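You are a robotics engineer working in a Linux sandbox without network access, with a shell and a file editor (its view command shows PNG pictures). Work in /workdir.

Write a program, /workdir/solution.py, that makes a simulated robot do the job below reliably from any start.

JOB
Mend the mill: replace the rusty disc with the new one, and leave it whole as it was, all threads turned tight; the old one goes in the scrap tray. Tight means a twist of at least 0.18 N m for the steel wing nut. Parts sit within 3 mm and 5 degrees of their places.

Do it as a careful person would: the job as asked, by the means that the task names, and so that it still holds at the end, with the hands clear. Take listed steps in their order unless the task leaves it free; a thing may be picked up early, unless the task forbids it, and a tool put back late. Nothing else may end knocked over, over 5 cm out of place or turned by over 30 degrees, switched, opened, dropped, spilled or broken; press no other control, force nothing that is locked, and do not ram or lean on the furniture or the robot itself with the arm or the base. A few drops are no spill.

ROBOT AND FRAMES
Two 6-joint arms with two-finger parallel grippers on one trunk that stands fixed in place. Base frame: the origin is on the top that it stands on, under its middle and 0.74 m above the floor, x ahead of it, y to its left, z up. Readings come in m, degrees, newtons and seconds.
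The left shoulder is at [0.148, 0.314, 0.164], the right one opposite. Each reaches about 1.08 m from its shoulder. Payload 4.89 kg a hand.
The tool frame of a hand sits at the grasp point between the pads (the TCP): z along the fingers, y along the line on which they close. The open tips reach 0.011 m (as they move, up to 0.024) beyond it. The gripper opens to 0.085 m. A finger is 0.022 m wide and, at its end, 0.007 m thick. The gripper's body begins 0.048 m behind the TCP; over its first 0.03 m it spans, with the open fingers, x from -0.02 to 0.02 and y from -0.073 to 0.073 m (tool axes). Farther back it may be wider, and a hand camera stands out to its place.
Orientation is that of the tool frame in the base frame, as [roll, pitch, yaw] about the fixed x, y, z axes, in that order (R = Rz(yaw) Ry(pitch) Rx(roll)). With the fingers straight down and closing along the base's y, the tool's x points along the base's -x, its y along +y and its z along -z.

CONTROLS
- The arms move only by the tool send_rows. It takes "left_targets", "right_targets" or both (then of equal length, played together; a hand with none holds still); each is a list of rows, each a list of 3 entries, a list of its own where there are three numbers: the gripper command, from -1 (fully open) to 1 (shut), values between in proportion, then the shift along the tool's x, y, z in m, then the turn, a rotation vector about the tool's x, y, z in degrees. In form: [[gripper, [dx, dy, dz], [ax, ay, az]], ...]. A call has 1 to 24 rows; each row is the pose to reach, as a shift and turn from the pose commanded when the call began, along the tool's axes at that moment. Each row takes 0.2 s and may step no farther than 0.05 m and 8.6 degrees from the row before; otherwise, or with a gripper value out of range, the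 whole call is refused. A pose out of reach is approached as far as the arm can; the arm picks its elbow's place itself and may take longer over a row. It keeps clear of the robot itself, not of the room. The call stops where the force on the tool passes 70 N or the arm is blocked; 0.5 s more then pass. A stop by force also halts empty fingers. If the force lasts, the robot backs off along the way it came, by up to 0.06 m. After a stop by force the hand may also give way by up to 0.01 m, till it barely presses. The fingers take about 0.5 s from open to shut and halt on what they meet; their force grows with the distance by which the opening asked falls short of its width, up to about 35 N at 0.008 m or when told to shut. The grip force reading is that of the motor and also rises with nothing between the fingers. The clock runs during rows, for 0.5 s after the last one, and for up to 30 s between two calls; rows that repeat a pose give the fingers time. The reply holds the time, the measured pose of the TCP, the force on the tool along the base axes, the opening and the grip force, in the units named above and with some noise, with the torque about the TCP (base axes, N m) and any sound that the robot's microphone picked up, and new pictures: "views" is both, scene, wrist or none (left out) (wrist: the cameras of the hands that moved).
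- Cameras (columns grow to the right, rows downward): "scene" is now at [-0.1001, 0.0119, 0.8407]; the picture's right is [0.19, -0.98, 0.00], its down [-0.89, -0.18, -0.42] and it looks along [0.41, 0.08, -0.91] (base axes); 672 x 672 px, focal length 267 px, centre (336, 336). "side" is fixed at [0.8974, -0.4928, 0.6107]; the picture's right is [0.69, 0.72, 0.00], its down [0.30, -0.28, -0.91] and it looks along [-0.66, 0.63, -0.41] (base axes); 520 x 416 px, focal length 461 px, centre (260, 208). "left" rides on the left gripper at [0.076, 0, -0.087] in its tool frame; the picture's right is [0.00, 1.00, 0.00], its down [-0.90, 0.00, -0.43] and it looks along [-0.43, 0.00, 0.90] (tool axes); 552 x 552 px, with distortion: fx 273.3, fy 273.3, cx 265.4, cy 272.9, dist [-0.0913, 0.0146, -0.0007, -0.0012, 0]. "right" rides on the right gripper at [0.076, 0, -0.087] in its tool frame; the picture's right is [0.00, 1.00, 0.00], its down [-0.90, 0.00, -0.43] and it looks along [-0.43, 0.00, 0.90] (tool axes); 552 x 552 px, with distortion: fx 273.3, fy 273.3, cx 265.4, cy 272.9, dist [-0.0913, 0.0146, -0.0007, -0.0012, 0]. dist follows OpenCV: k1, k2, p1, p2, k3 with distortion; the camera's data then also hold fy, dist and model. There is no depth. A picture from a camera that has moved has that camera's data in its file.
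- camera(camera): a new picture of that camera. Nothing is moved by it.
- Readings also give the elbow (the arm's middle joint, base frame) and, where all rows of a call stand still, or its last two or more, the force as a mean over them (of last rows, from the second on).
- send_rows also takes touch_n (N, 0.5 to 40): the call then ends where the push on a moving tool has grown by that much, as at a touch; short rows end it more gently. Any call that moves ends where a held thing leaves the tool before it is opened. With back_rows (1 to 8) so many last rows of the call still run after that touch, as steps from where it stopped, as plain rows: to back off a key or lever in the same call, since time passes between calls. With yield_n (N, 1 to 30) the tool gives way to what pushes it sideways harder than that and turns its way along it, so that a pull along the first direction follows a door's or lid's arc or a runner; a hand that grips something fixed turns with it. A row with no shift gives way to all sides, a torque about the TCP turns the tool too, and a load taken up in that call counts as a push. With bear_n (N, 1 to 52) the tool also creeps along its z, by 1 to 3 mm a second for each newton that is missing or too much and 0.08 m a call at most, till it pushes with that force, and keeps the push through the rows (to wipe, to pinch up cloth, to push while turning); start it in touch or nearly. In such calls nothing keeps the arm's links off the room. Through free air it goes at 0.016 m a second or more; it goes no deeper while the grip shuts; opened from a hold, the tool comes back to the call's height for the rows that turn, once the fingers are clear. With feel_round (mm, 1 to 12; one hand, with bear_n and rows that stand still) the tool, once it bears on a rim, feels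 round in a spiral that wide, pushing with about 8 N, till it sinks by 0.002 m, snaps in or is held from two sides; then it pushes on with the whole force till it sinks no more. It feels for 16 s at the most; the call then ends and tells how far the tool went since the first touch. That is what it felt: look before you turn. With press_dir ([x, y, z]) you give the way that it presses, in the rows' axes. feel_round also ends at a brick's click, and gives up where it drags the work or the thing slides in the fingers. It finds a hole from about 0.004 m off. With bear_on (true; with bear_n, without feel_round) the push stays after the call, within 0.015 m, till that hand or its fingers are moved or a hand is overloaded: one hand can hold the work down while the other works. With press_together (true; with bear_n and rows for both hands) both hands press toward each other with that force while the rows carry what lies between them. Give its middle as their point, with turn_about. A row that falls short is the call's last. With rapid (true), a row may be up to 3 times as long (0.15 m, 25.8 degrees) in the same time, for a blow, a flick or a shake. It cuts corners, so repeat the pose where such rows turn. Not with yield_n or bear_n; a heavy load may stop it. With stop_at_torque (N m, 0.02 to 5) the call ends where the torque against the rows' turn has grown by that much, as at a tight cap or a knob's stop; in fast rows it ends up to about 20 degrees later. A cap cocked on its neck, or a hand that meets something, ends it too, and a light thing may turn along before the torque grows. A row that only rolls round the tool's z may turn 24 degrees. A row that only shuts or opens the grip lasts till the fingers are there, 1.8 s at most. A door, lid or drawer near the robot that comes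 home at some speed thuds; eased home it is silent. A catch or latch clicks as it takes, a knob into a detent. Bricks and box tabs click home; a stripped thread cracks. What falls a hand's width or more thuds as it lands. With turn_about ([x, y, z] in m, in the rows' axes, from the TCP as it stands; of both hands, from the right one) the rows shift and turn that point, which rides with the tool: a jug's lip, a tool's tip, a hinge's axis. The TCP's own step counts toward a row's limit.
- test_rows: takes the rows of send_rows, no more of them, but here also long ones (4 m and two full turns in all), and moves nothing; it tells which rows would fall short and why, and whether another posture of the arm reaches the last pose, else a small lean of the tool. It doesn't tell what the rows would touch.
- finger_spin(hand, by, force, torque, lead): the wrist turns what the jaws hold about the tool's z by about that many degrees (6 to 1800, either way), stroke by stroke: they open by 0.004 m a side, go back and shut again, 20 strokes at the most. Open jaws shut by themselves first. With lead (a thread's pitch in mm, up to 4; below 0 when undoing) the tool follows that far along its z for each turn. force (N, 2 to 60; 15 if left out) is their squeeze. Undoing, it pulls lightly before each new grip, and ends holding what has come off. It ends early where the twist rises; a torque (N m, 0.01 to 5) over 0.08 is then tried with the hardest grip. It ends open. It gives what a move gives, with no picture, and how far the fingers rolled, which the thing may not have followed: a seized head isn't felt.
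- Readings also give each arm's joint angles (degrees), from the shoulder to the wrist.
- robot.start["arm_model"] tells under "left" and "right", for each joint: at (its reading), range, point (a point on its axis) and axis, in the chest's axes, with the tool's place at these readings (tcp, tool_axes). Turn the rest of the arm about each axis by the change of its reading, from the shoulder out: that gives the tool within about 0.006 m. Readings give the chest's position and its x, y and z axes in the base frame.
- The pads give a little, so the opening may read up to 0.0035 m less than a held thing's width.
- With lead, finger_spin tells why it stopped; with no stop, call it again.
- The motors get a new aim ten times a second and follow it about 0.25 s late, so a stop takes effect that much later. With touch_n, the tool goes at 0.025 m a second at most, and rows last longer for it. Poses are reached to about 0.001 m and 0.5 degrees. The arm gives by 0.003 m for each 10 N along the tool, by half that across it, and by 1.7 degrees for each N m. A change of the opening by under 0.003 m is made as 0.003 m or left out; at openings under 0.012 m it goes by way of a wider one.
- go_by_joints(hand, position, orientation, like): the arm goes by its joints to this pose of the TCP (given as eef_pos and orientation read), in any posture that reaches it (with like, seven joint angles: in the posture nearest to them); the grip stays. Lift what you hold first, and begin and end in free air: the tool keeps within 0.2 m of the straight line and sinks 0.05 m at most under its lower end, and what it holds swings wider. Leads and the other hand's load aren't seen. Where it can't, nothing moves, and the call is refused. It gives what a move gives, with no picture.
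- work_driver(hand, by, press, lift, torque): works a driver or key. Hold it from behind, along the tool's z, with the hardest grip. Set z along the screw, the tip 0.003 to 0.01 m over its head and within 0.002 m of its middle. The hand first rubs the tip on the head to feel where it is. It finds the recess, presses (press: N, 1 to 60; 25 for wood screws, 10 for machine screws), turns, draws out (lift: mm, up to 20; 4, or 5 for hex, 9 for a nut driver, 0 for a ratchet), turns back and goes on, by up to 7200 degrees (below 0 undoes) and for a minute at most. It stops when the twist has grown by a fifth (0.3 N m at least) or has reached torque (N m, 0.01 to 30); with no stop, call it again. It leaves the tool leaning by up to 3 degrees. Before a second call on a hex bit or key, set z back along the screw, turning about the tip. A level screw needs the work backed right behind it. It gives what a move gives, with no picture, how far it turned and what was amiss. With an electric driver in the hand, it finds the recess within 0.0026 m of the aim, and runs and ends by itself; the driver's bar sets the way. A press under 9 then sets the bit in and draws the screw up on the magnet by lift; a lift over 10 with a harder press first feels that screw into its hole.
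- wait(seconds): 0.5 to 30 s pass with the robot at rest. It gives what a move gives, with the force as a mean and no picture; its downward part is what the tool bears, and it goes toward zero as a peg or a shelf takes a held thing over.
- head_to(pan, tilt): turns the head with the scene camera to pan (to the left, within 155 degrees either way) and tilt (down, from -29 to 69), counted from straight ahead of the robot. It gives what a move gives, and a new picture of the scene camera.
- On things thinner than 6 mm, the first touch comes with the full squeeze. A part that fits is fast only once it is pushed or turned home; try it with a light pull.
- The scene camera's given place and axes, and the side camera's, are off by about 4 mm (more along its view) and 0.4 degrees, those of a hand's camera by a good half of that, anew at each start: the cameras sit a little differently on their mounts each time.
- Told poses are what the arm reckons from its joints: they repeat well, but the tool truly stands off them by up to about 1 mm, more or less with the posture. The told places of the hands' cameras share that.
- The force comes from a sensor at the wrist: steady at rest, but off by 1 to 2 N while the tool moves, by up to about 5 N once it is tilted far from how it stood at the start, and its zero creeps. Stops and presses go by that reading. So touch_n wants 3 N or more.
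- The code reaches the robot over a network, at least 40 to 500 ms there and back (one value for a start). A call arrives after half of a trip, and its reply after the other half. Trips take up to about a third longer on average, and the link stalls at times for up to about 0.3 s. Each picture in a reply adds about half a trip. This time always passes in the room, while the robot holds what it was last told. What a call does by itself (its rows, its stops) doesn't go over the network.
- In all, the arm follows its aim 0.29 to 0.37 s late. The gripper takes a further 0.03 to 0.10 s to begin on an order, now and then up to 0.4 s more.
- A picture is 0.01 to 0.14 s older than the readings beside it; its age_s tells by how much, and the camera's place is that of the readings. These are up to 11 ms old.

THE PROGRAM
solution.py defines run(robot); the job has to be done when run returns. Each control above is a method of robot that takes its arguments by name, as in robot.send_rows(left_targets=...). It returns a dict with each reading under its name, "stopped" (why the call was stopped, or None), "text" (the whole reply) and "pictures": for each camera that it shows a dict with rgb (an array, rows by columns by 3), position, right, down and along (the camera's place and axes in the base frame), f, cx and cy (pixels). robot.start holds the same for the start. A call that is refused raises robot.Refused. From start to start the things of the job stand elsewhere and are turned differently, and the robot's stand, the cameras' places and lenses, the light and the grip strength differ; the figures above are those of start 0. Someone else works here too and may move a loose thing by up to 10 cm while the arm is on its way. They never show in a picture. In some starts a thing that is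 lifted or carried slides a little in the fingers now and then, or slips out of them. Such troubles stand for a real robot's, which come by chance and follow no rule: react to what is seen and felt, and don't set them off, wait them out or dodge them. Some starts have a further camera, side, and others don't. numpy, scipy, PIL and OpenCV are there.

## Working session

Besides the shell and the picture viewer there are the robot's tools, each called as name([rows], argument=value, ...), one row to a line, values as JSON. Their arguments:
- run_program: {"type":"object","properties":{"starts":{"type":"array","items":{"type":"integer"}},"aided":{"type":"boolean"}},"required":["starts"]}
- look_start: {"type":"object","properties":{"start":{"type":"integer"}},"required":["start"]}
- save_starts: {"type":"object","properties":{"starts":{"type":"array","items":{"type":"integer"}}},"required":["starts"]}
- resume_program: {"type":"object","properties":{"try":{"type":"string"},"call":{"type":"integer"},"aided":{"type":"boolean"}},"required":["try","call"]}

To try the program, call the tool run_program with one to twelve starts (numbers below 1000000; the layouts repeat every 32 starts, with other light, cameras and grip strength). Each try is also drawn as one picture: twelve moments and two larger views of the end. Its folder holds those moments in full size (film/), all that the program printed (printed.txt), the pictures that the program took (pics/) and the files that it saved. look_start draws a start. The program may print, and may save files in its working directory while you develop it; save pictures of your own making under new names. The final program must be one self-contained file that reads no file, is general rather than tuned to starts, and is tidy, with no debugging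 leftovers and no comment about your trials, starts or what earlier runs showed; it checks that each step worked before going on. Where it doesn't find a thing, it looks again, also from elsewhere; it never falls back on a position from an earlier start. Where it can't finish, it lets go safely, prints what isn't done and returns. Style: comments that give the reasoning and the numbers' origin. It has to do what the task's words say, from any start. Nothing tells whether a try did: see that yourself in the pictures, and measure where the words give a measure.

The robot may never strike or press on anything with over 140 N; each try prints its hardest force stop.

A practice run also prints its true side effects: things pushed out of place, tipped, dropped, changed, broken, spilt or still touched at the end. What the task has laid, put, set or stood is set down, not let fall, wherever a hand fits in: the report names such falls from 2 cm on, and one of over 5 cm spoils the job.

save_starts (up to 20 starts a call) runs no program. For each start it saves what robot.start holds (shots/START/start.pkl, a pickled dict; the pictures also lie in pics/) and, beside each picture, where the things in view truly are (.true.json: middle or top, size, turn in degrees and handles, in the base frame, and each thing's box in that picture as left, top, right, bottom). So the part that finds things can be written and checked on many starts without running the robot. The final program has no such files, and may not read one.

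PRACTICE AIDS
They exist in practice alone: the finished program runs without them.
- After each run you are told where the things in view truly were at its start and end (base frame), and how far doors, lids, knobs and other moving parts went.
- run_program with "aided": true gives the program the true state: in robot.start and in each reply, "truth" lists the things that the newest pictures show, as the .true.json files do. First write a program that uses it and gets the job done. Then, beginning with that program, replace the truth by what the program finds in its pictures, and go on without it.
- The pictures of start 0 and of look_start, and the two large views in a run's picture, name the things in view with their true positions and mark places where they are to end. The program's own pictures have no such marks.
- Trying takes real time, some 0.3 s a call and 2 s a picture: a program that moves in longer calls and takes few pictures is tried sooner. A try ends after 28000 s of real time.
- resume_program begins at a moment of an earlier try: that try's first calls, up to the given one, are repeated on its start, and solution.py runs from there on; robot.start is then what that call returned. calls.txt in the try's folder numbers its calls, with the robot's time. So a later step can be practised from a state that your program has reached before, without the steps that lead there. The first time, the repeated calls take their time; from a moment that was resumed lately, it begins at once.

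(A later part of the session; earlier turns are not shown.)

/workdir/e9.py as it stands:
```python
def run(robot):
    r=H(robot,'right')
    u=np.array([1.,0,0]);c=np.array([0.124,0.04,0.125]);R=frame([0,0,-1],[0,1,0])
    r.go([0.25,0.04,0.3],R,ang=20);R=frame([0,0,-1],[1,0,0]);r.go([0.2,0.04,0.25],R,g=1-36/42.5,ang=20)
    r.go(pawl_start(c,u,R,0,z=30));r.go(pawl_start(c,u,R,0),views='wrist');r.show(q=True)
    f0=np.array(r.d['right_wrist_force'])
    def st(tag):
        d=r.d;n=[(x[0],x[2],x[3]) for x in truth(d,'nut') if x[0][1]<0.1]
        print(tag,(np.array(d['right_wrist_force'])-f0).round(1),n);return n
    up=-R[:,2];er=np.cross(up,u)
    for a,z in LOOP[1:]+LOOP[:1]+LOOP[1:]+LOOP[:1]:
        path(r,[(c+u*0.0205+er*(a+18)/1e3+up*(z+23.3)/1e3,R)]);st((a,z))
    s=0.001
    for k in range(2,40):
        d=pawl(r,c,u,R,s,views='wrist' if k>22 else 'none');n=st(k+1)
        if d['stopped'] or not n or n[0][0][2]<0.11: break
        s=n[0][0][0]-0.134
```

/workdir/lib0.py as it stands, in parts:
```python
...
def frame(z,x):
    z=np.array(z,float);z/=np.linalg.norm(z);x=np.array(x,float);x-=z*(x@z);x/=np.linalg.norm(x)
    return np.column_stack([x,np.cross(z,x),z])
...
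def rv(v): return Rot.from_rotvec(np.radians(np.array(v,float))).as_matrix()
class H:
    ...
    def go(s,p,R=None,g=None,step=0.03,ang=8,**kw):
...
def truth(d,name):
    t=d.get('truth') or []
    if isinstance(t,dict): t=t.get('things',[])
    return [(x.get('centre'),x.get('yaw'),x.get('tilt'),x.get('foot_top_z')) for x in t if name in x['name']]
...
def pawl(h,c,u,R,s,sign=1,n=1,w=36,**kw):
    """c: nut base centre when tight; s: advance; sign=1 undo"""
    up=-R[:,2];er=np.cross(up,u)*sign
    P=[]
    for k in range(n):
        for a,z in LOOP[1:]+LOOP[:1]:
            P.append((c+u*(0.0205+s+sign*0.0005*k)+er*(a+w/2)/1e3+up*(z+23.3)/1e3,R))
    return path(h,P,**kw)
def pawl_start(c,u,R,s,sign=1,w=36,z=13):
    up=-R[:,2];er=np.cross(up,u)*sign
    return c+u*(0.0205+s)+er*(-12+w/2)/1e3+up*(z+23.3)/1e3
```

```bash
cd /workdir; cat kin.py; cat vis.py; cat mont.py; cat tab.py; cat last.sh; ls runs; python3 tab.py 0 1 2 3
```

```text
import numpy as np
from scipy.spatial.transform import Rotation as Rot
class Kin:
    def __init__(s,start,hand):
        m=start['arm_model'][hand]
        s.c=np.array(start['chest position'],float); s.A=np.array(start['chest axes'],float).T
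        s.at=np.array(m['at'],float); s.rng=np.array(m['range'],float)
        s.P=np.array(m['point'],float)@s.A.T+s.c; s.W=np.array(m['axis'],float)@s.A.T
        s.p0=s.A@np.array(m['tcp'])+s.c; s.R0=s.A@np.array(m['tool_axes']).T
        s.J=[i for i in range(7) if s.rng[i,1]>s.rng[i,0]]
        for i in s.J: s.W[i]/=np.linalg.norm(s.W[i])
    def fk(s,q,full=False):
        R=np.eye(3);t=np.zeros(3);pts=[];axs=[]
        for i in s.J:
            p=R@s.P[i]+t;w=R@s.W[i];pts.append(p);axs.append(w)
            Q=Rot.from_rotvec(w*np.radians(q[i]-s.at[i])).as_matrix()
            R=Q@R;t=Q@(t-p)+p
        if full: return R@s.p0+t,R@s.R0,np.array(pts),np.array(axs)
        return R@s.p0+t,R@s.R0
    def ik(s,p,R,q0,it=100):
        q=np.array(q0,float)
        for _ in range(it):
            pp,RR,P,W=s.fk(q,True)
            e=np.r_[p-pp,0.3*Rot.from_matrix(R@RR.T).as_rotvec()]
            if np.linalg.norm(e)<1e-5: return q
            J=np.vstack([np.cross(W,pp-P).T,0.3*W.T])
            d=np.degrees(J.T@np.linalg.solve(J@J.T+1e-5*np.eye(6),e))
            d*=min(1,15/np.abs(d).max())
            q[s.J]+=d
        return None
    def all_ik(s,p,R,n=60,seed=0):
        r=np.random.default_rng(seed);out=[]
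        for _ in range(n):
            q=s.ik(p,R,r.uniform(s.rng[:,0],s.rng[:,1]))
            if q is None: continue
            mid=s.rng.mean(1); q=(q-mid+180)%360-180+mid
            if not any(np.abs(q-o).max()<1 for o in out): out.append(q)
        return out
    def ok(s,q): return bool(np.all(q>=s.rng[:,0]-1e-6) and np.all(q<=s.rng[:,1]+1e-6))
def frame(z,x):
    z=np.array(z,float);z/=np.linalg.norm(z);x=np.array(x,float);x-=z*(x@z);x/=np.linalg.norm(x)
    return np.column_stack([x,np.cross(z,x),z])
import numpy as np, json, cv2, glob
from PIL import Image, ImageDraw
def load(f):
    c=json.load(open(f[:-4]+'.json'))
    for k in('position','right','down','along'): c[k]=np.array(c[k],float)
    c['rgb']=np.array(Image.open(f).convert('RGB'));return c
def proj(c,P):
    Q=np.asarray(P,float)-c['position'];z=Q@c['along'];x=Q@c['right']/z;y=Q@c['down']/z
    if 'dist' in c:
        k1,k2,p1,p2,k3=c['dist'];r=x*x+y*y;f=1+k1*r+k2*r*r
        x,y=x*f+2*p1*x*y+p2*(r+2*x*x),y*f+p1*(r+2*y*y)+2*p2*x*y
    return np.stack([c['cx']+c['f']*x,c['cy']+c['f']*y],-1)
def rect(c,o,u,v,ur,vr,s=6,grid=10):
    """plane o+a*u+b*v, a,b in mm; b upwards"""
    a=np.arange(ur[0]*s,ur[1]*s)/s;b=np.arange(vr[1]*s,vr[0]*s,-1)/s
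    A,B=np.meshgrid(a,b);P=np.array(o)+A[...,None]*np.array(u)/1e3+B[...,None]*np.array(v)/1e3
    m=(proj(c,P)-0.5).astype(np.float32)
    im=cv2.remap(c['rgb'],m[...,0],m[...,1],cv2.INTER_CUBIC)
    I=Image.fromarray(im);d=ImageDraw.Draw(I,'RGBA')
    for g in range(int(np.ceil(ur[0]/grid))*grid,ur[1],grid):
        x=(g-ur[0])*s;d.line([x,0,x,I.height],fill=(0,255,255,70));d.text((x+2,2),str(g),fill=(0,255,255))
    for g in range(int(np.ceil(vr[0]/grid))*grid,vr[1],grid):
        y=(vr[1]-g)*s;d.line([0,y,I.width,y],fill=(0,255,255,70));d.text((2,y+1),str(g),fill=(0,255,255))
    return I
def hcat(ims,cols=None):
    cols=cols or len(ims);w=max(i.width for i in ims);h=max(i.height for i in ims)
    M=Image.new('RGB',(w*cols,h*((len(ims)+cols-1)//cols)))
    for k,i in enumerate(ims): M.paste(i,(k%cols*w,k//cols*h))
    return M
import sys
from PIL import Image, ImageDraw
def mont(files,out,cols,w,labels=None):
    ims=[Image.open(f).convert('RGB') for f in files]
    h=max(int(i.height*w/i.width) for i in ims)
    rows=(len(ims)+cols-1)//cols
    M=Image.new('RGB',(cols*w,rows*h))
    for k,i in enumerate(ims):
        i=i.resize((w,int(i.height*w/i.width)),Image.LANCZOS)
        ImageDraw.Draw(i).text((3,3),labels[k] if labels else files[k][-28:],fill=(0,255,0))
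        M.paste(i,((k%cols)*w,(k//cols)*h))
    M.save(out)
if __name__=='__main__':
    mont(sys.argv[4:],sys.argv[1],int(sys.argv[2]),int(sys.argv[3]))
import pickle, json, glob, sys, numpy as np
for s in map(int,sys.argv[1:]):
    d=pickle.load(open(f'shots/{s}/start.pkl','rb'))
    th={}
    for f in sorted(glob.glob(f'shots/{s}/pics/*.true.json')):
        for t in json.load(open(f))['things']:
            th[t['name']]=t
    p=d['pictures']['scene']
    g=lambda n:(th[n].get('centre',th[n].get('top'))[:2],th[n].get('yaw')) if n in th else None
    print(s,s%32,'side' in d['pictures'],d.get('head pan, tilt'),'cam',np.round(p['position'],2),int(p['f']),'yoke',g('mill yoke'),'new',g('new disc')and g('new disc')[0],'tray',g('nix scrap'),'leaf',g('leaflet'),d['pictures']['right']['rgb'].shape[0],d['pictures']['right']['f'])
#!/bin/bash
ls -d /workdir/runs/* | sort -V | tail -${1:-1}
002_start1
005_start7
006_start0
007_start0
008_start0
009_start0
009_start32
009_start64
010_start0
010_start32
010_start7
011_start0
011_start32
012_start7
012_start9
013_start0
0 0 True [11.2, 65.1] cam [-0.1   0.01  0.84] 266 yoke ([0.108, 0.1], 0.0) new [0.135, 0.173] tray ([0.145, -0.12], 87.0) leaf None 552 273.3
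1 1 True None cam [0.45 0.23 1.11] 820 yoke ([0.092, 0.0], 180.0) new [0.109, -0.244] tray ([0.093, 0.232], -56.0) leaf ([0.376, 0.277], -73.0) 552 273.3
2 2 True None cam [ 0.27 -0.06  1.16] 494 yoke ([0.092, -0.1], 180.0) new [0.057, -0.188] tray ([0.168, 0.08], -84.0) leaf ([0.373, 0.174], -91.0) 552 273.3
3 3 True None cam [-0.15  0.07  1.08] 624 yoke ([0.092, 0.1], 180.0) new [0.325, 0.02] tray ([0.038, 0.191], -73.0) leaf ([0.426, 0.418], -90.0) 552 273.3
```

View /workdir/start0/pics/000_scene.png

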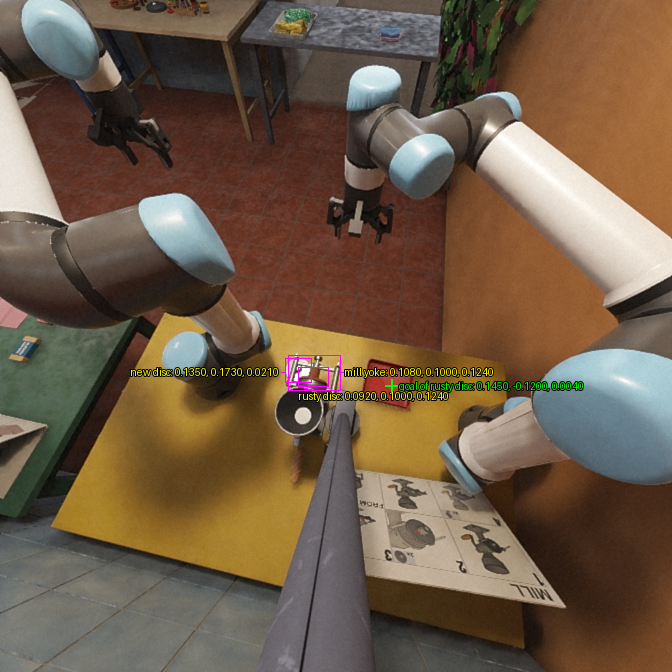

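```bash
cd /workdir; ls v | head -100; ls runs/*/pics | head -120; cat start0/pics/000_scene.true.json 2>/dev/null | head -c 3000; cat shots/1/pics/000_scene.true.json | head -c 3500
```

```text
a.png
leaf.png
m1.png
m2.png
z13.png
runs/002_start1/pics:
000_left.json
000_left.png
000_right.json
000_right.png
000_scene.json
000_scene.png
000_side.json
000_side.png

runs/005_start7/pics:
000_left.json
000_left.png
000_right.json
000_right.png
000_scene.json
000_scene.png
000_side.json
000_side.png
015_right.json
015_right.png
016_scene.json
016_scene.png
017_side.json
017_side.png

runs/006_start0/pics:
000_left.json
000_left.png
000_right.json
000_right.png
000_scene.json
000_scene.png
000_side.json
000_side.png
006_right.json
006_right.png
010_right.json
010_right.png
013_right.json
013_right.png
017_right.json
017_right.png
020_right.json
020_right.png
024_right.json
024_right.png
027_right.json
027_right.png
031_right.json
031_right.png
034_right.json
034_right.png
040_right.json
040_right.png
043_right.json
043_right.png
047_right.json
047_right.png
051_right.json
051_right.png
054_right.json
054_right.png

runs/007_start0/pics:
000_left.json
000_left.png
000_right.json
000_right.png
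000_scene.json
000_scene.png
000_side.json
000_side.png
006_right.json
006_right.png
009_right.json
009_right.png
012_right.json
012_right.png
015_right.json
015_right.png
018_right.json
018_right.png
021_right.json
021_right.png
024_right.json
024_right.png
027_right.json
027_right.png
030_right.json
030_right.png
033_right.json
033_right.png

runs/008_start0/pics:
000_left.json
000_left.png
000_right.json
000_right.png
000_scene.json
000_scene.png
000_side.json
000_side.png
005_right.json
005_right.png
022_right.json
022_right.png
034_right.json
034_right.png
047_right.json
047_right.png

runs/009_start0/pics:
000_left.json
000_left.png
000_right.json
000_right.png
000_scene.json
000_scene.png
000_side.json
{"time_s": 0.0, "things": [{"name": "new disc", "centre": [0.109, -0.244, 0.021], "size": [0.084, 0.084, 0.042], "yaw": -148.0, "tilt": 0, "foot_top_z": [0.0, 0.042], "box": [137, 307, 195, 359]}, {"name": "mill yoke", "centre": [0.092, 0.0, 0.124], "size": [0.025, 0.137, 0.085], "yaw": 180.0, "tilt": 90, "foot_top_z": [0.112, 0.137], "box": [251, 331, 364, 415]}, {"name": "steel wing nut", "centre": [0.066, -0.06, 0.125], "size": [0.036, 0.015, 0.02], "yaw": 177.0, "tilt": 90, "foot_top_z": [0.107, 0.143], "box": [274, 317, 288, 335]}, {"name": "steel wing nut", "centre": [0.066, 0.06, 0.125], "size": [0.036, 0.015, 0.02], "yaw": 177.0, "tilt": 90, "foot_top_z": [0.107, 0.143], "box": [354, 358, 367, 377]}, {"name": "rusty disc", "centre": [0.108, 0.0, 0.124], "size": [0.084, 0.084, 0.042], "yaw": 0.0, "tilt": 90, "foot_top_z": [0.082, 0.166], "box": [271, 355, 328, 403]}, {"name": "nix scrap", "top": [0.093, 0.232, 0.004], "size": [0.144, 0.124], "yaw": -56.0}, {"name": "leaflet", "centre": [0.376, 0.277, 0.133], "size": [0.42, 0.193, 0.265], "yaw": -73.0, "tilt":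 0, "foot_top_z": [0.0, 0.265], "box": [191, 572, 583, 672]}, {"name": "hand mill crank", "centre": [0.315, -0.001, 0.053], "handles": [[0.339, 0.0, 0.03]], "moves": "turns", "axis": [1.0, 0.0, 0.0], "pivot": [0.274, 0.0, 0.125], "now": 0.0, "shut_open": [0.0, 360.0], "box": [195, 478, 246, 578]}]}
```

View /workdir/v/leaf.png

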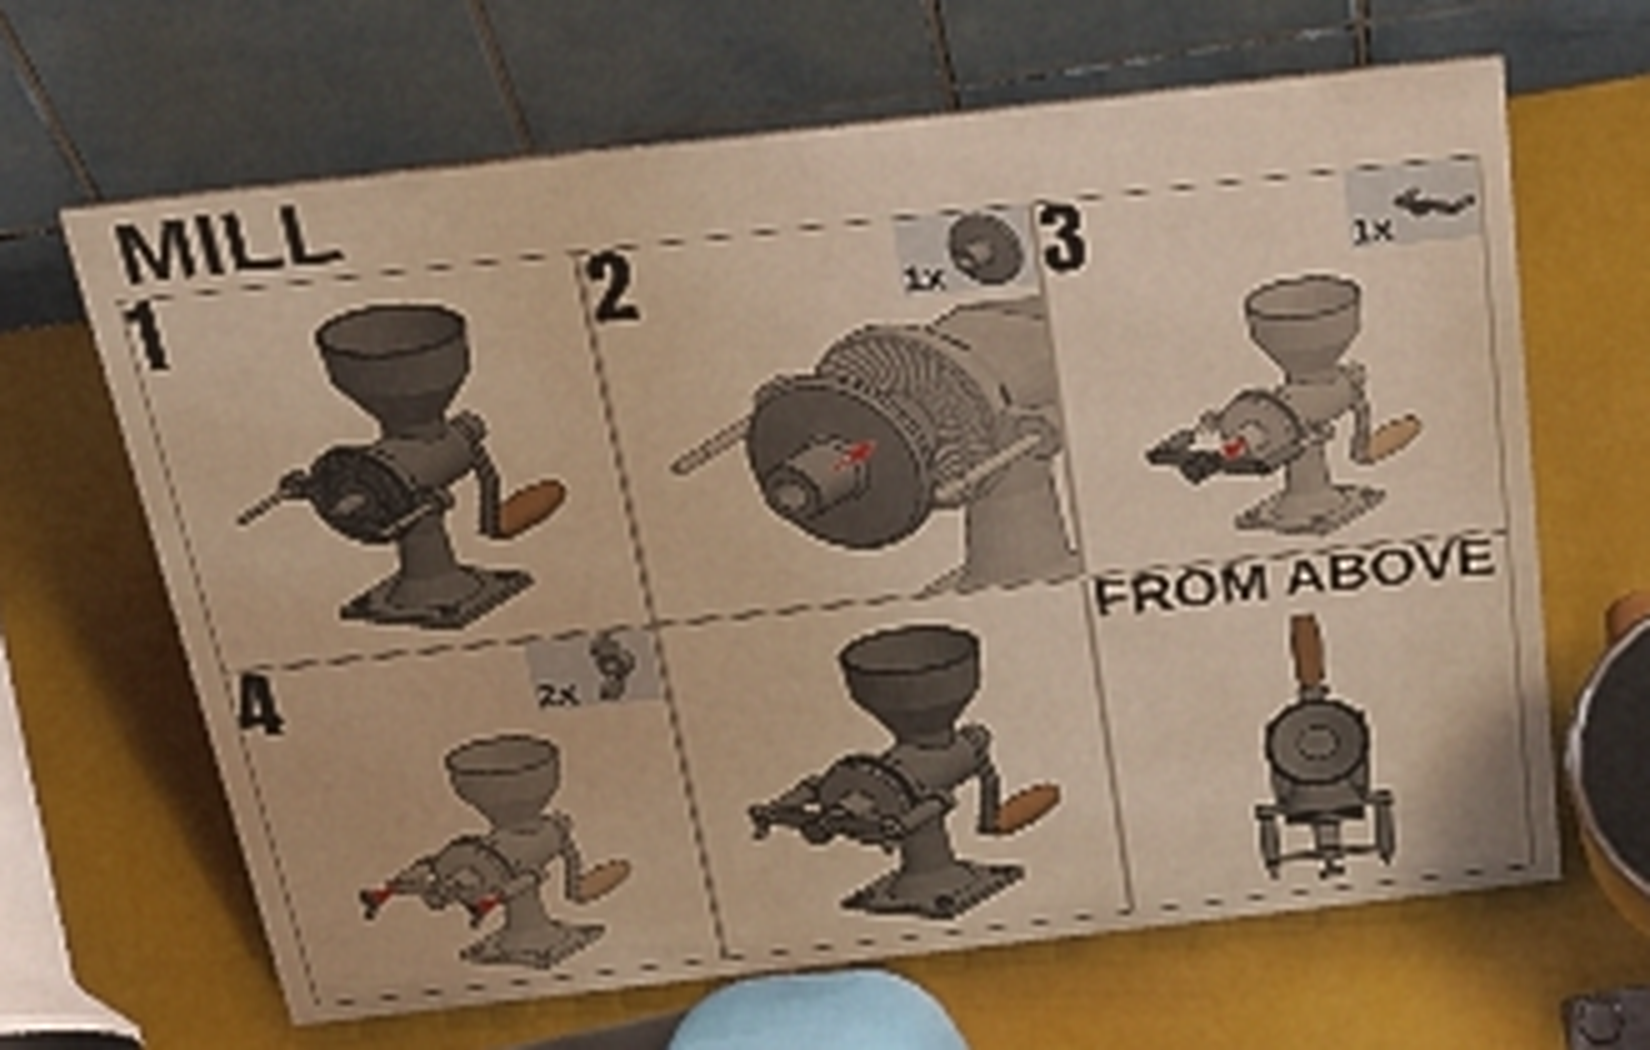

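```bash
cd /workdir; python3 mont.py v/a.png 4 400 $(ls runs/006_start0/pics/0[0-5]*_right.png | tail -12); ls runs/012_start7/pics runs/012_start9/pics runs/010_start7/pics | head -80
```

```text
runs/010_start7/pics:
000_left.json
000_left.png
000_right.json
000_right.png
000_scene.json
000_scene.png
000_side.json
000_side.png

runs/012_start7/pics:
000_left.json
000_left.png
000_right.json
000_right.png
000_scene.json
000_scene.png
000_side.json
000_side.png
006_left.json
006_left.png
010_left.json
010_left.png
012_left.json
012_left.png
014_left.json
014_left.png
016_left.json
016_left.png
019_left.json
019_left.png

runs/012_start9/pics:
000_left.json
000_left.png
000_right.json
000_right.png
000_scene.json
000_scene.png
000_side.json
000_side.png
006_right.json
006_right.png
009_right.json
009_right.png
```

View /workdir/v/a.png

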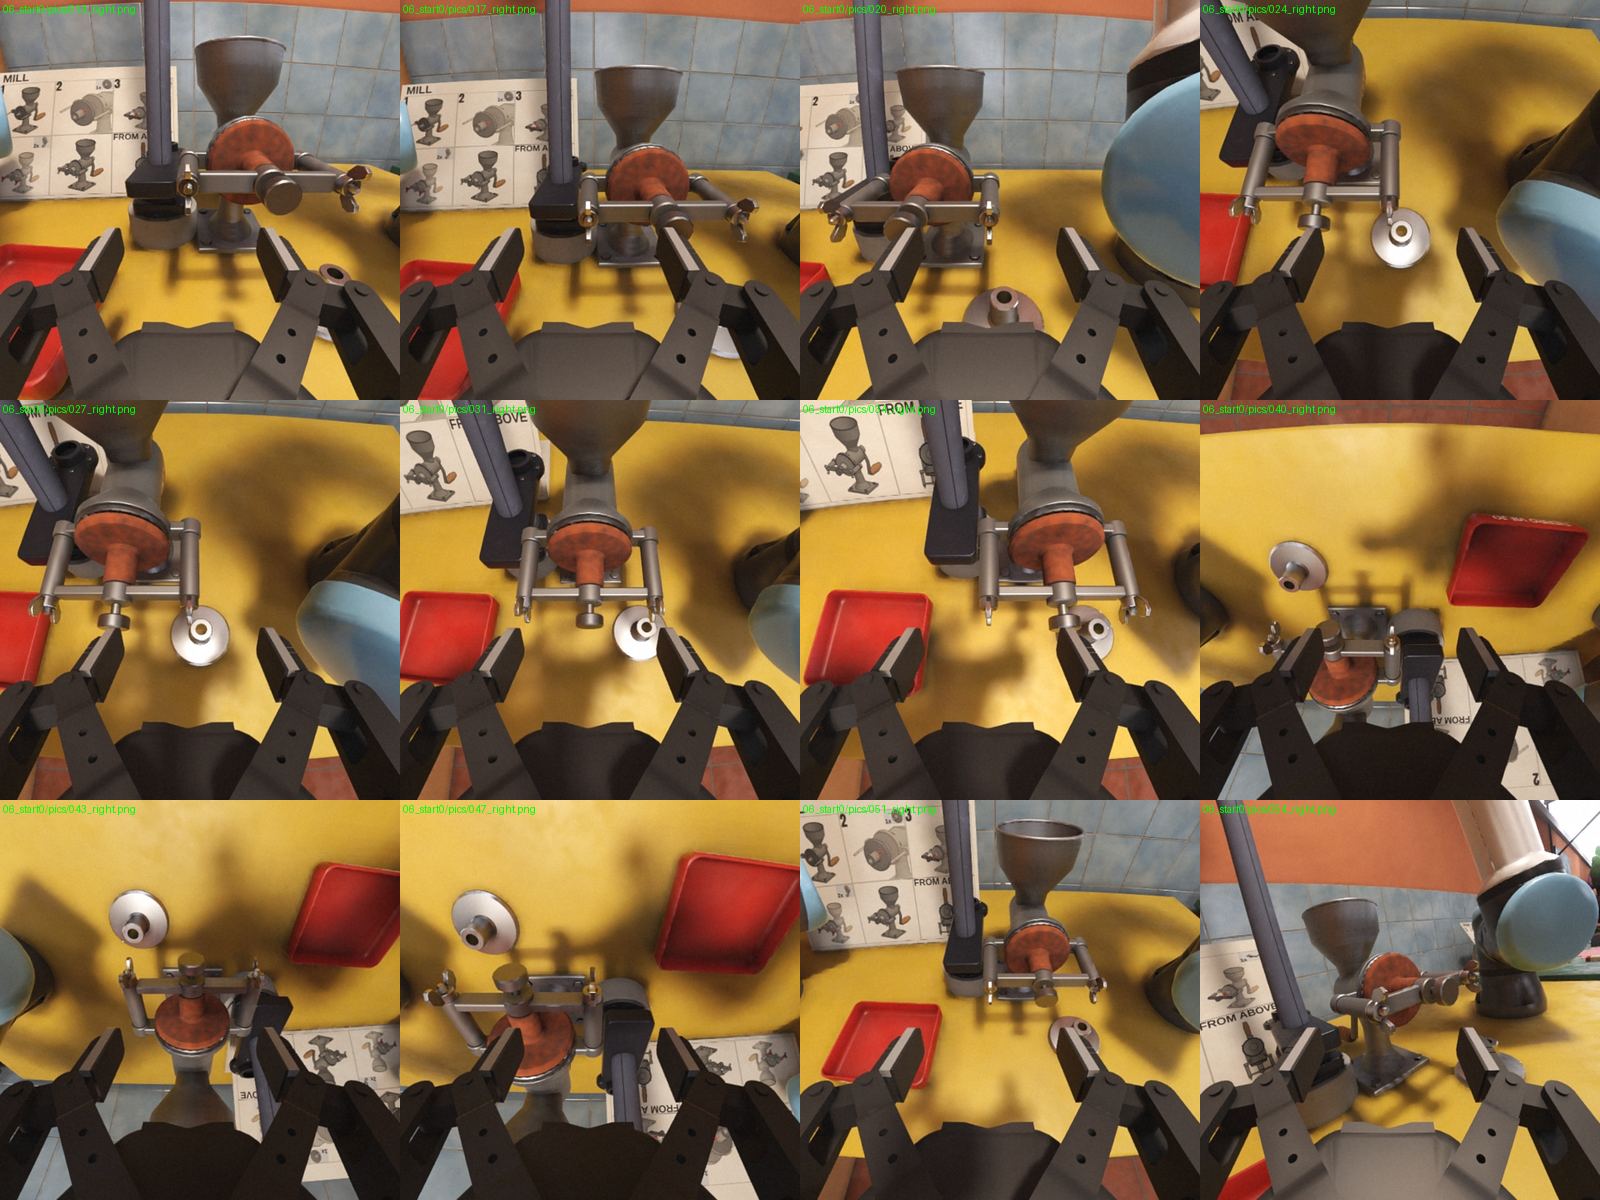

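```bash
cd /workdir; sed -i 's/,ang=20)/)/g' e9.py; cat lib0.py e9.py > solution.py; head -5 e9.py
```

```text
def run(robot):
    r=H(robot,'right')
    u=np.array([1.,0,0]);c=np.array([0.124,0.04,0.125]);R=frame([0,0,-1],[0,1,0])
    r.go([0.25,0.04,0.3],R);R=frame([0,0,-1],[1,0,0]);r.go([0.2,0.04,0.25],R,g=1-36/42.5)
    r.go(pawl_start(c,u,R,0,z=30));r.go(pawl_start(c,u,R,0),views='wrist');r.show(q=True)
```

run_program(starts=[0], aided=true)

```text
start 0: the program crashed; ended at 8 s after 5 calls; force stops 0; side effects: none; picture: runs/014_start0/film.png
truly, at the start (base frame, m): new disc middle [0.135, 0.173, 0.021], turned -25.0 degrees; mill yoke middle [0.108, 0.1, 0.124], turned 0.0 degrees; steel wing nut middle [0.134, 0.16, 0.125], turned -3.0 degrees; steel wing nut middle [0.134, 0.04, 0.125], turned -3.0 degrees; rusty disc middle [0.092, 0.1, 0.124], turned 180.0 degrees; nix scrap top [0.145, -0.12, 0.004], turned 87.0 degrees
truly, at the end (base frame, m): new disc middle [0.135, 0.173, 0.021], turned -25.0 degrees; mill yoke middle [0.108, 0.1, 0.124], turned 0.0 degrees; steel wing nut middle [0.134, 0.16, 0.125], turned -3.0 degrees; steel wing nut middle [0.134, 0.04, 0.125], turned -3.0 degrees; rusty disc middle [0.092, 0.1, 0.124], turned 180.0 degrees; nix scrap top [0.145, -0.12, 0.004], turned 87.0 degrees; scrap tray middle [0.145, -0.12, 0.015], turned 87.0 degrees; hand mill crank middle [-0.115, 0.101, 0.053], turned to 0.0 degrees (shut 0.0, open 360.0)
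truly, parts that move: hand mill crank turns from 0 (shut) to 360 (open) degrees: 0 at the start, 0 to 0 on the way, 0 at the end
SHORT ['right hand out of reach, approached as far as the arm can: row 5 (row 5: joint 6 at its end (1 is at the shoulder); short by 0.005 m and 6.0 degrees)']
SHORT ['right hand out of reach, approached as far as the arm can: row 1 (row 1: joint 6 at its end (1 is at the shoulder); short by 0.011 m and 1.0 degrees)']
SHORT ['right hand out of reach, approached as far as the arm can: row 1 (row 1: joint 6 at its end (1 is at the shoulder); short by 0.01 m and 1.0 degrees)']
 t 7.3 p [0.2145, 0.0382, 0.2542] [-179.2, -0.3, 59.3] F [-0.1, 0.2, 0.2] T [-0.02, -0.02, 0.0] w 0.0359 0.1 [54.9, -2.5, 0.0, 106.2, 104.0, 89.2, 175.5]  ['right hand out of reach, approached as far as the arm can: row 1 (row 1: joint 6 at its end (1 is at the shoulder); short by 0.01 m and 1.0 degrees)']
Traceback (most recent call last):
  File "solution.py", line 91, in run
    path(r,[(c+u*0.0205+er*(a+18)/1e3+up*(z+23.3)/1e3,R)]);st((a,z))
    ~~~~^^^^^^^^^^^^^^^^^^^^^^^^^^^^^^^^^^^^^^^^^^^^^^^^^^
  File "solution.py", line 62, in path
    d=h.r.send_rows(**{h.h+'_targets':[h.row(*a) for a in c]},**kw);h.d=d
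Refused: row 1 steps farther than a row can; nothing moved
```

```bash
cd /workdir; sed -i 's/R=frame(\[0,0,-1\],\[0,1,0\])/R=frame([0,0,-1],[0,-1,0])/' e9.py; cat lib0.py e9.py > solution.py; head -3 e9.py
```

```text
def run(robot):
    r=H(robot,'right')
    u=np.array([1.,0,0]);c=np.array([0.124,0.04,0.125]);R=frame([0,0,-1],[0,-1,0])
```

run_program(starts=[0], aided=true)

```text
start 0: the program ran to its end; ended at 164 s after 66 calls; force stops 0; side effects: none; picture: runs/015_start0/film.png
truly, at the start (base frame, m): new disc middle [0.135, 0.173, 0.021], turned -25.0 degrees; mill yoke middle [0.108, 0.1, 0.124], turned 0.0 degrees; steel wing nut middle [0.134, 0.16, 0.125], turned -3.0 degrees; steel wing nut middle [0.134, 0.04, 0.125], turned -3.0 degrees; rusty disc middle [0.092, 0.1, 0.124], turned 180.0 degrees; nix scrap top [0.145, -0.12, 0.004], turned 87.0 degrees
truly, at the end (base frame, m): new disc middle [0.135, 0.173, 0.021], turned -25.0 degrees; mill yoke middle [0.108, 0.1, 0.124], turned 0.0 degrees; steel wing nut middle [0.134, 0.16, 0.125], turned -1.0 degrees; steel wing nut middle [0.14, 0.04, 0.125], turned 90.0 degrees; rusty disc middle [0.092, 0.1, 0.124], turned 180.0 degrees; nix scrap top [0.145, -0.12, 0.004], turned 87.0 degrees; scrap tray middle [0.145, -0.12, 0.015], turned 87.0 degrees; hand mill crank middle [-0.115, 0.101, 0.053], turned to 0.0 degrees (shut 0.0, open 360.0); leaflet middle [-0.204, -0.198, 0.133], turned 94.0 degrees
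truly, parts that move: hand mill crank turns from 0 (shut) to 360 (open) degrees: 0 at the start, 0 to 0 on the way, 0 at the end
, 0.04, 0.125], 90, [0.11, 0.14])]
(-12, 13) [ 0.1 -0.3 -0.5] [([0.135, 0.04, 0.125], 90, [0.11, 0.14])]
3 [ 0.1  0.1 -0.5] [([0.135, 0.04, 0.125], 90, [0.11, 0.141])]
4 [ 0.3 -0.3 -0.8] [([0.136, 0.04, 0.125], 90, [0.109, 0.141])]
5 [ 0.6 -0.4 -0.2] [([0.136, 0.04, 0.125], 90, [0.109, 0.141])]
6 [ 0.3 -0.5 -0.4] [([0.137, 0.04, 0.125], 90, [0.109, 0.141])]
7 [ 0.1 -0.2 -0.5] [([0.137, 0.04, 0.125], 90, [0.108, 0.142])]
8 [ 0.4  0.  -0.5] [([0.138, 0.04, 0.125], 90, [0.109, 0.141])]
9 [ 0.   0.2 -0.2] [([0.138, 0.04, 0.125], 90, [0.109, 0.141])]
10 [ 0.  -0.3 -0.4] [([0.139, 0.04, 0.125], 90, [0.109, 0.141])]
11 [ 0.4 -0.1 -0.2] [([0.139, 0.04, 0.125], 90, [0.109, 0.141])]
12 [ 0.2 -0.4 -0.4] [([0.14, 0.04, 0.125], 90, [0.108, 0.142])]
13 [-0.1  0.  -0.2] [([0.14, 0.04, 0.125], 90, [0.109, 0.14])]
14 [ 0.3  0.  -0.5] [([0.14, 0.04, 0.125], 90, [0.109, 0.14])]
15 [ 0.1 -0.4 -0.2] [([0.14, 0.04, 0.125], 90, [0.109, 0.14])]
16 [-0.2 -0.4  0. ] [([0.14, 0.04, 0.125], 90, [0.109, 0.14])]
17 [ 0.3 -0.1 -0.1] [([0.14, 0.04, 0.125], 90, [0.109, 0.14])]
18 [ 0.2 -0.1  0. ] [([0.14, 0.04, 0.125], 90, [0.109, 0.14])]
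19 [ 0.6 -0.5 -0.2] [([0.14, 0.04, 0.125], 90, [0.109, 0.14])]
20 [ 0.2 -0.1 -0.3] [([0.14, 0.04, 0.125], 90, [0.109, 0.14])]
21 [ 0.1 -0.1 -0.1] [([0.14, 0.04, 0.125], 90, [0.109, 0.14])]
22 [ 0.2 -0.2 -0.2] [([0.14, 0.04, 0.125], 90, [0.109, 0.14])]
23 [ 0.5  0.  -0.2] [([0.14, 0.04, 0.125], 90, [0.11, 0.14])]
24 [ 0.7  0.  -0.7] [([0.14, 0.04, 0.125], 90, [0.109, 0.14])]
25 [ 0.4 -0.2 -0.3] [([0.14, 0.04, 0.125], 90, [0.109, 0.14])]
26 [ 0.4 -0.2 -0.5] [([0.14, 0.04, 0.125], 90, [0.109, 0.14])]
27 [0.4 0.1 0. ] [([0.14, 0.04, 0.125], 90, [0.109, 0.14])]
28 [ 0.5 -0.2 -0.2] [([0.14, 0.04, 0.125], 90, [0.109, 0.14])]
29 [ 0.2  0.  -0.2] [([0.14, 0.04, 0.125], 90, [0.109, 0.14])]
30 [ 0.1  0.1 -0.3] [([0.14, 0.04, 0.125], 90, [0.109, 0.14])]
31 [ 0.2 -0.2 -0.2] [([0.14, 0.04, 0.125], 90, [0.109, 0.14])]
32 [0.4 0.1 0.1] [([0.14, 0.04, 0.125], 90, [0.109, 0.14])]
33 [0.4 0.1 0.1] [([0.14, 0.04, 0.125], 90, [0.109, 0.14])]
34 [ 0.2  0.1 -0.1] [([0.14, 0.04, 0.125], 90, [0.109, 0.14])]
35 [ 0.5 -0.2 -0.1] [([0.14, 0.04, 0.125], 90, [0.109, 0.14])]
36 [ 0.  -0.4 -0.2] [([0.14, 0.04, 0.125], 90, [0.109, 0.14])]
37 [ 0.6 -0.1 -0.3] [([0.14, 0.04, 0.125], 90, [0.109, 0.14])]
38 [ 0.  -0.1 -0.1] [([0.14, 0.04, 0.125], 90, [0.109, 0.14])]
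39 [ 0.2 -0.2 -0.5] [([0.14, 0.04, 0.125], 90, [0.109, 0.14])]
40 [ 0.5 -0.6 -0.3] [([0.14, 0.04, 0.125], 90, [0.109, 0.14])]
```

```bash
cd /workdir; head -30 runs/015_start0/printed.txt | cut -c1-200; ls runs/015_start0/pics; python3 - <<'E'
from PIL import Image
import glob
fs=sorted(glob.glob('runs/015_start0/pics/0*_right.png'))[1:]
ims=[Image.open(f).crop((140,200,400,420)).resize((780,660),Image.LANCZOS) for f in (fs[0],fs[1],fs[2],fs[-1])]
M=Image.new('RGB',(1560,1320))
for k,i in enumerate(ims): M.paste(i,(k%2*780,k//2*660))
M.save('v/a.png')
E
```

```text
 t 9.3 p [0.1443, 0.0462, 0.1613] [179.8, 0.2, 0.0] F [0.0, 0.2, 0.3] T [-0.03, 0.01, 0.0] w 0.0359 0.1 [63.2, 1.3, 0.0, 116.8, 117.9, 89.9, -116.7]  
(-13, 0) [ 0.1 -0.1  0. ] [([0.134, 0.04, 0.125], 90, [0.107, 0.143])]
(-10, -8) [ 0.2 -0.3 -0.1] [([0.134, 0.04, 0.125], 90, [0.107, 0.143])]
(-5.5, -12) [ 0.4 -0.2  0. ] [([0.134, 0.04, 0.125], 90, [0.107, 0.143])]
(-9, -3) [ 0.8  0.1 -0.4] [([0.134, 0.04, 0.125], 90, [0.107, 0.143])]
(-13, 9) [ 0.2  0.  -0.8] [([0.134, 0.04, 0.125], 90, [0.107, 0.143])]
(-29, 10) [ 0.3  0.6 -0.2] [([0.134, 0.04, 0.125], 90, [0.107, 0.143])]
(-39, 12) [ 0.3  2.  -1.1] [([0.134, 0.04, 0.125], 90, [0.106, 0.144])]
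(-46, 8) [-0.6  0.9  2. ] [([0.134, 0.04, 0.125], 90, [0.107, 0.143])]
(-48, 4) [-0.6  0.1  2.5] [([0.134, 0.04, 0.125], 90, [0.11, 0.14])]
(-44, 12) [ 0.2 -0.2 -0.9] [([0.134, 0.04, 0.125], 90, [0.11, 0.14])]
(-26, 14) [ 0.2 -0.2 -0.7] [([0.134, 0.04, 0.125], 90, [0.11, 0.14])]
(-12, 13) [ 0.  -0.3 -0.4] [([0.134, 0.04, 0.125], 90, [0.11, 0.14])]
(-13, 0) [-0.1 -0.1  1.6] [([0.134, 0.04, 0.125], 90, [0.117, 0.133])]
(-10, -8) [ 1.4 -2.   1.6] [([0.134, 0.04, 0.125], 90, [0.108, 0.142])]
(-5.5, -12) [ 0.5 -2.7  0.7] [([0.134, 0.04, 0.125], 90, [0.106, 0.145])]
(-9, -3) [-0.1  0.3 -0.4] [([0.134, 0.04, 0.125], 90, [0.106, 0.145])]
(-13, 9) [ 0.   0.2 -0.8] [([0.134, 0.04, 0.125], 90, [0.106, 0.145])]
(-29, 10) [-0.8  2.1 -0.6] [([0.134, 0.04, 0.125], 90, [0.106, 0.145])]
(-39, 12) [ 0.1  2.1 -0.4] [([0.135, 0.04, 0.125], 90, [0.106, 0.144])]
(-46, 8) [-0.9  1.4  0.5] [([0.135, 0.04, 0.125], 90, [0.108, 0.143])]
(-48, 4) [-0.8  0.6  2.4] [([0.135, 0.04, 0.125], 90, [0.11, 0.14])]
(-44, 12) [ 0.1  0.3 -0.5] [([0.135, 0.04, 0.125], 90, [0.11, 0.14])]
(-26, 14) [-0.3  0.  -0.4] [([0.135, 0.04, 0.125], 90, [0.11, 0.14])]
(-12, 13) [ 0.1 -0.3 -0.5] [([0.135, 0.04, 0.125], 90, [0.11, 0.14])]
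3 [ 0.1  0.1 -0.5] [([0.135, 0.04, 0.125], 90, [0.11, 0.141])]
4 [ 0.3 -0.3 -0.8] [([0.136, 0.04, 0.125], 90, [0.109, 0.141])]
5 [ 0.6 -0.4 -0.2] [([0.136, 0.04, 0.125], 90, [0.109, 0.141])]
6 [ 0.3 -0.5 -0.4] [([0.137, 0.04, 0.125], 90, [0.109, 0.141])]
7 [ 0.1 -0.2 -0.5] [([0.137, 0.04, 0.125], 90, [0.108, 0.142])]
000_left.json
000_left.png
000_right.json
000_right.png
000_scene.json
000_scene.png
000_side.json
000_side.png
005_right.json
005_right.png
067_right.json
067_right.png
068_right.json
068_right.png
070_right.json
070_right.png
071_right.json
071_right.png
073_right.json
073_right.png
074_right.json
074_right.png
076_right.json
076_right.png
077_right.json
077_right.png
079_right.json
079_right.png
080_right.json
080_right.png
081_right.json
081_right.png
083_right.json
083_right.png
084_right.json
084_right.png
085_right.json
085_right.png
087_right.json
087_right.png
088_right.json
088_right.png
089_right.json
089_right.png
```

View /workdir/v/a.png

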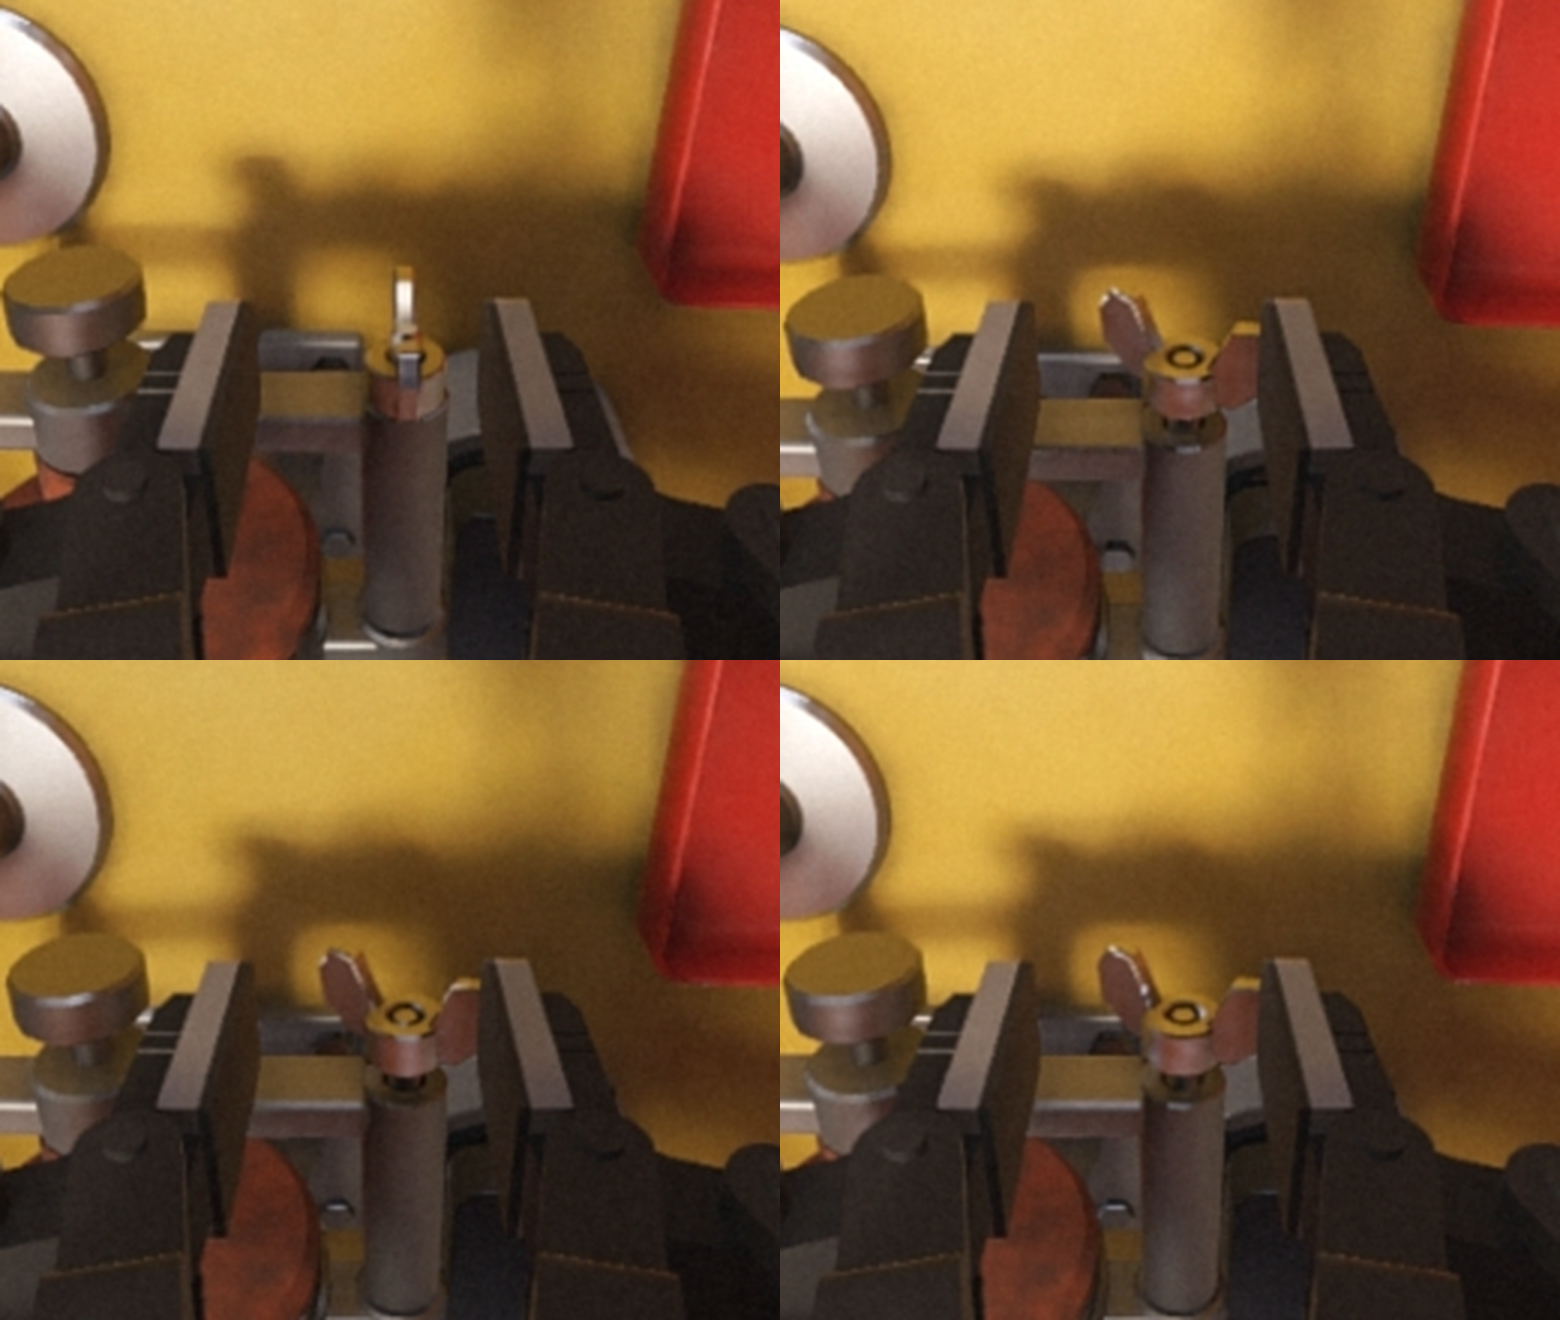

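```bash
cd /workdir
sed -n '1,8p;28,44p' runs/015_start0/calls.txt | cut -c1-150
```

```text
1 3.2 s send_rows
2 6.5 s send_rows
3 8.2 s send_rows
4 9.3 s send_rows
5 10.6 s send_rows
6 11.7 s send_rows
7 12.8 s send_rows
8 13.9 s send_rows
28 36.0 s send_rows
29 39.3 s send_rows
30 42.6 s send_rows
31 46.0 s send_rows
32 49.3 s send_rows
33 52.6 s send_rows
34 55.9 s send_rows
35 59.2 s send_rows
36 62.5 s send_rows
37 65.8 s send_rows
38 69.1 s send_rows
39 72.4 s send_rows
40 75.7 s send_rows
41 79.0 s send_rows
42 82.3 s send_rows
43 85.6 s send_rows
44 88.9 s send_rows
```

```bash
cd /workdir; cat > e10.py <<'E'
def grip(u,beta,phi=0,up=np.array([0,0,1.])):
    up=rv(u*phi)@up;b=np.radians(beta)
    return frame(-(np.cos(b)*u+np.sin(b)*up),-np.sin(b)*u+np.cos(b)*up)
def run(robot):
    r=H(robot,'right');r.g=1-36/42.5
    u=np.array([1.,0,0]);c=np.array([0.124,0.04,0.125])
    R0=frame([0,0,-1],[1,0,0])
    def st(tag,f0=0):
        d=r.d;n=[(x[0],x[1],x[2],x[3]) for x in truth(d,'nut') if x[0][1]<0.1]
        print(tag,d['right_eef_pos'],d['right_width'],(np.array(d['right_wrist_force'])-f0).round(1),d['right_ft_torque'],n,(d['stopped'] or '')[:60]);return n
    r.go(r.p+[0,0,0.06]);r.go([0.17,0.04,0.23],frame([0,0,-1],[0,-1,0]))
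    R=grip(u,75);p=c+u*(0.006+0.0225)-R[:,2]*0.007
    r.go(p-R[:,2]*0.05,R,g=1-44/42.5);r.go(p,views='wrist');st('at')
    f0=np.array(r.d['right_wrist_force'])
    r.go(p,g=1,views='wrist');st('shut',f0)
    for s in (1,2,4,7,12,20):
        r.go(p+u*s/1e3,views='wrist' if s in(7,20) else 'none');st(s,f0)
    for s in (10,7,5,3,2,1,0,-0.5,-1,-1.5):
        r.go(p+u*s/1e3);st(s,f0)
    r.go(r.p,g=1-36/42.5,views='wrist');st('open',f0)
    R=grip(u,90);r.go(r.p+[0,0,0.03],R)
    s=0.006
    r.go(pawl_start(c,u,R,s,-1))
    for k in range(4):
        pawl(r,c,u,R,s,-1);n=st(k);s=n[0][0][0]-0.134
    r.go(r.p,views='wrist')
E
cat lib0.py e10.py > solution.py
```

```text
(no output)
```

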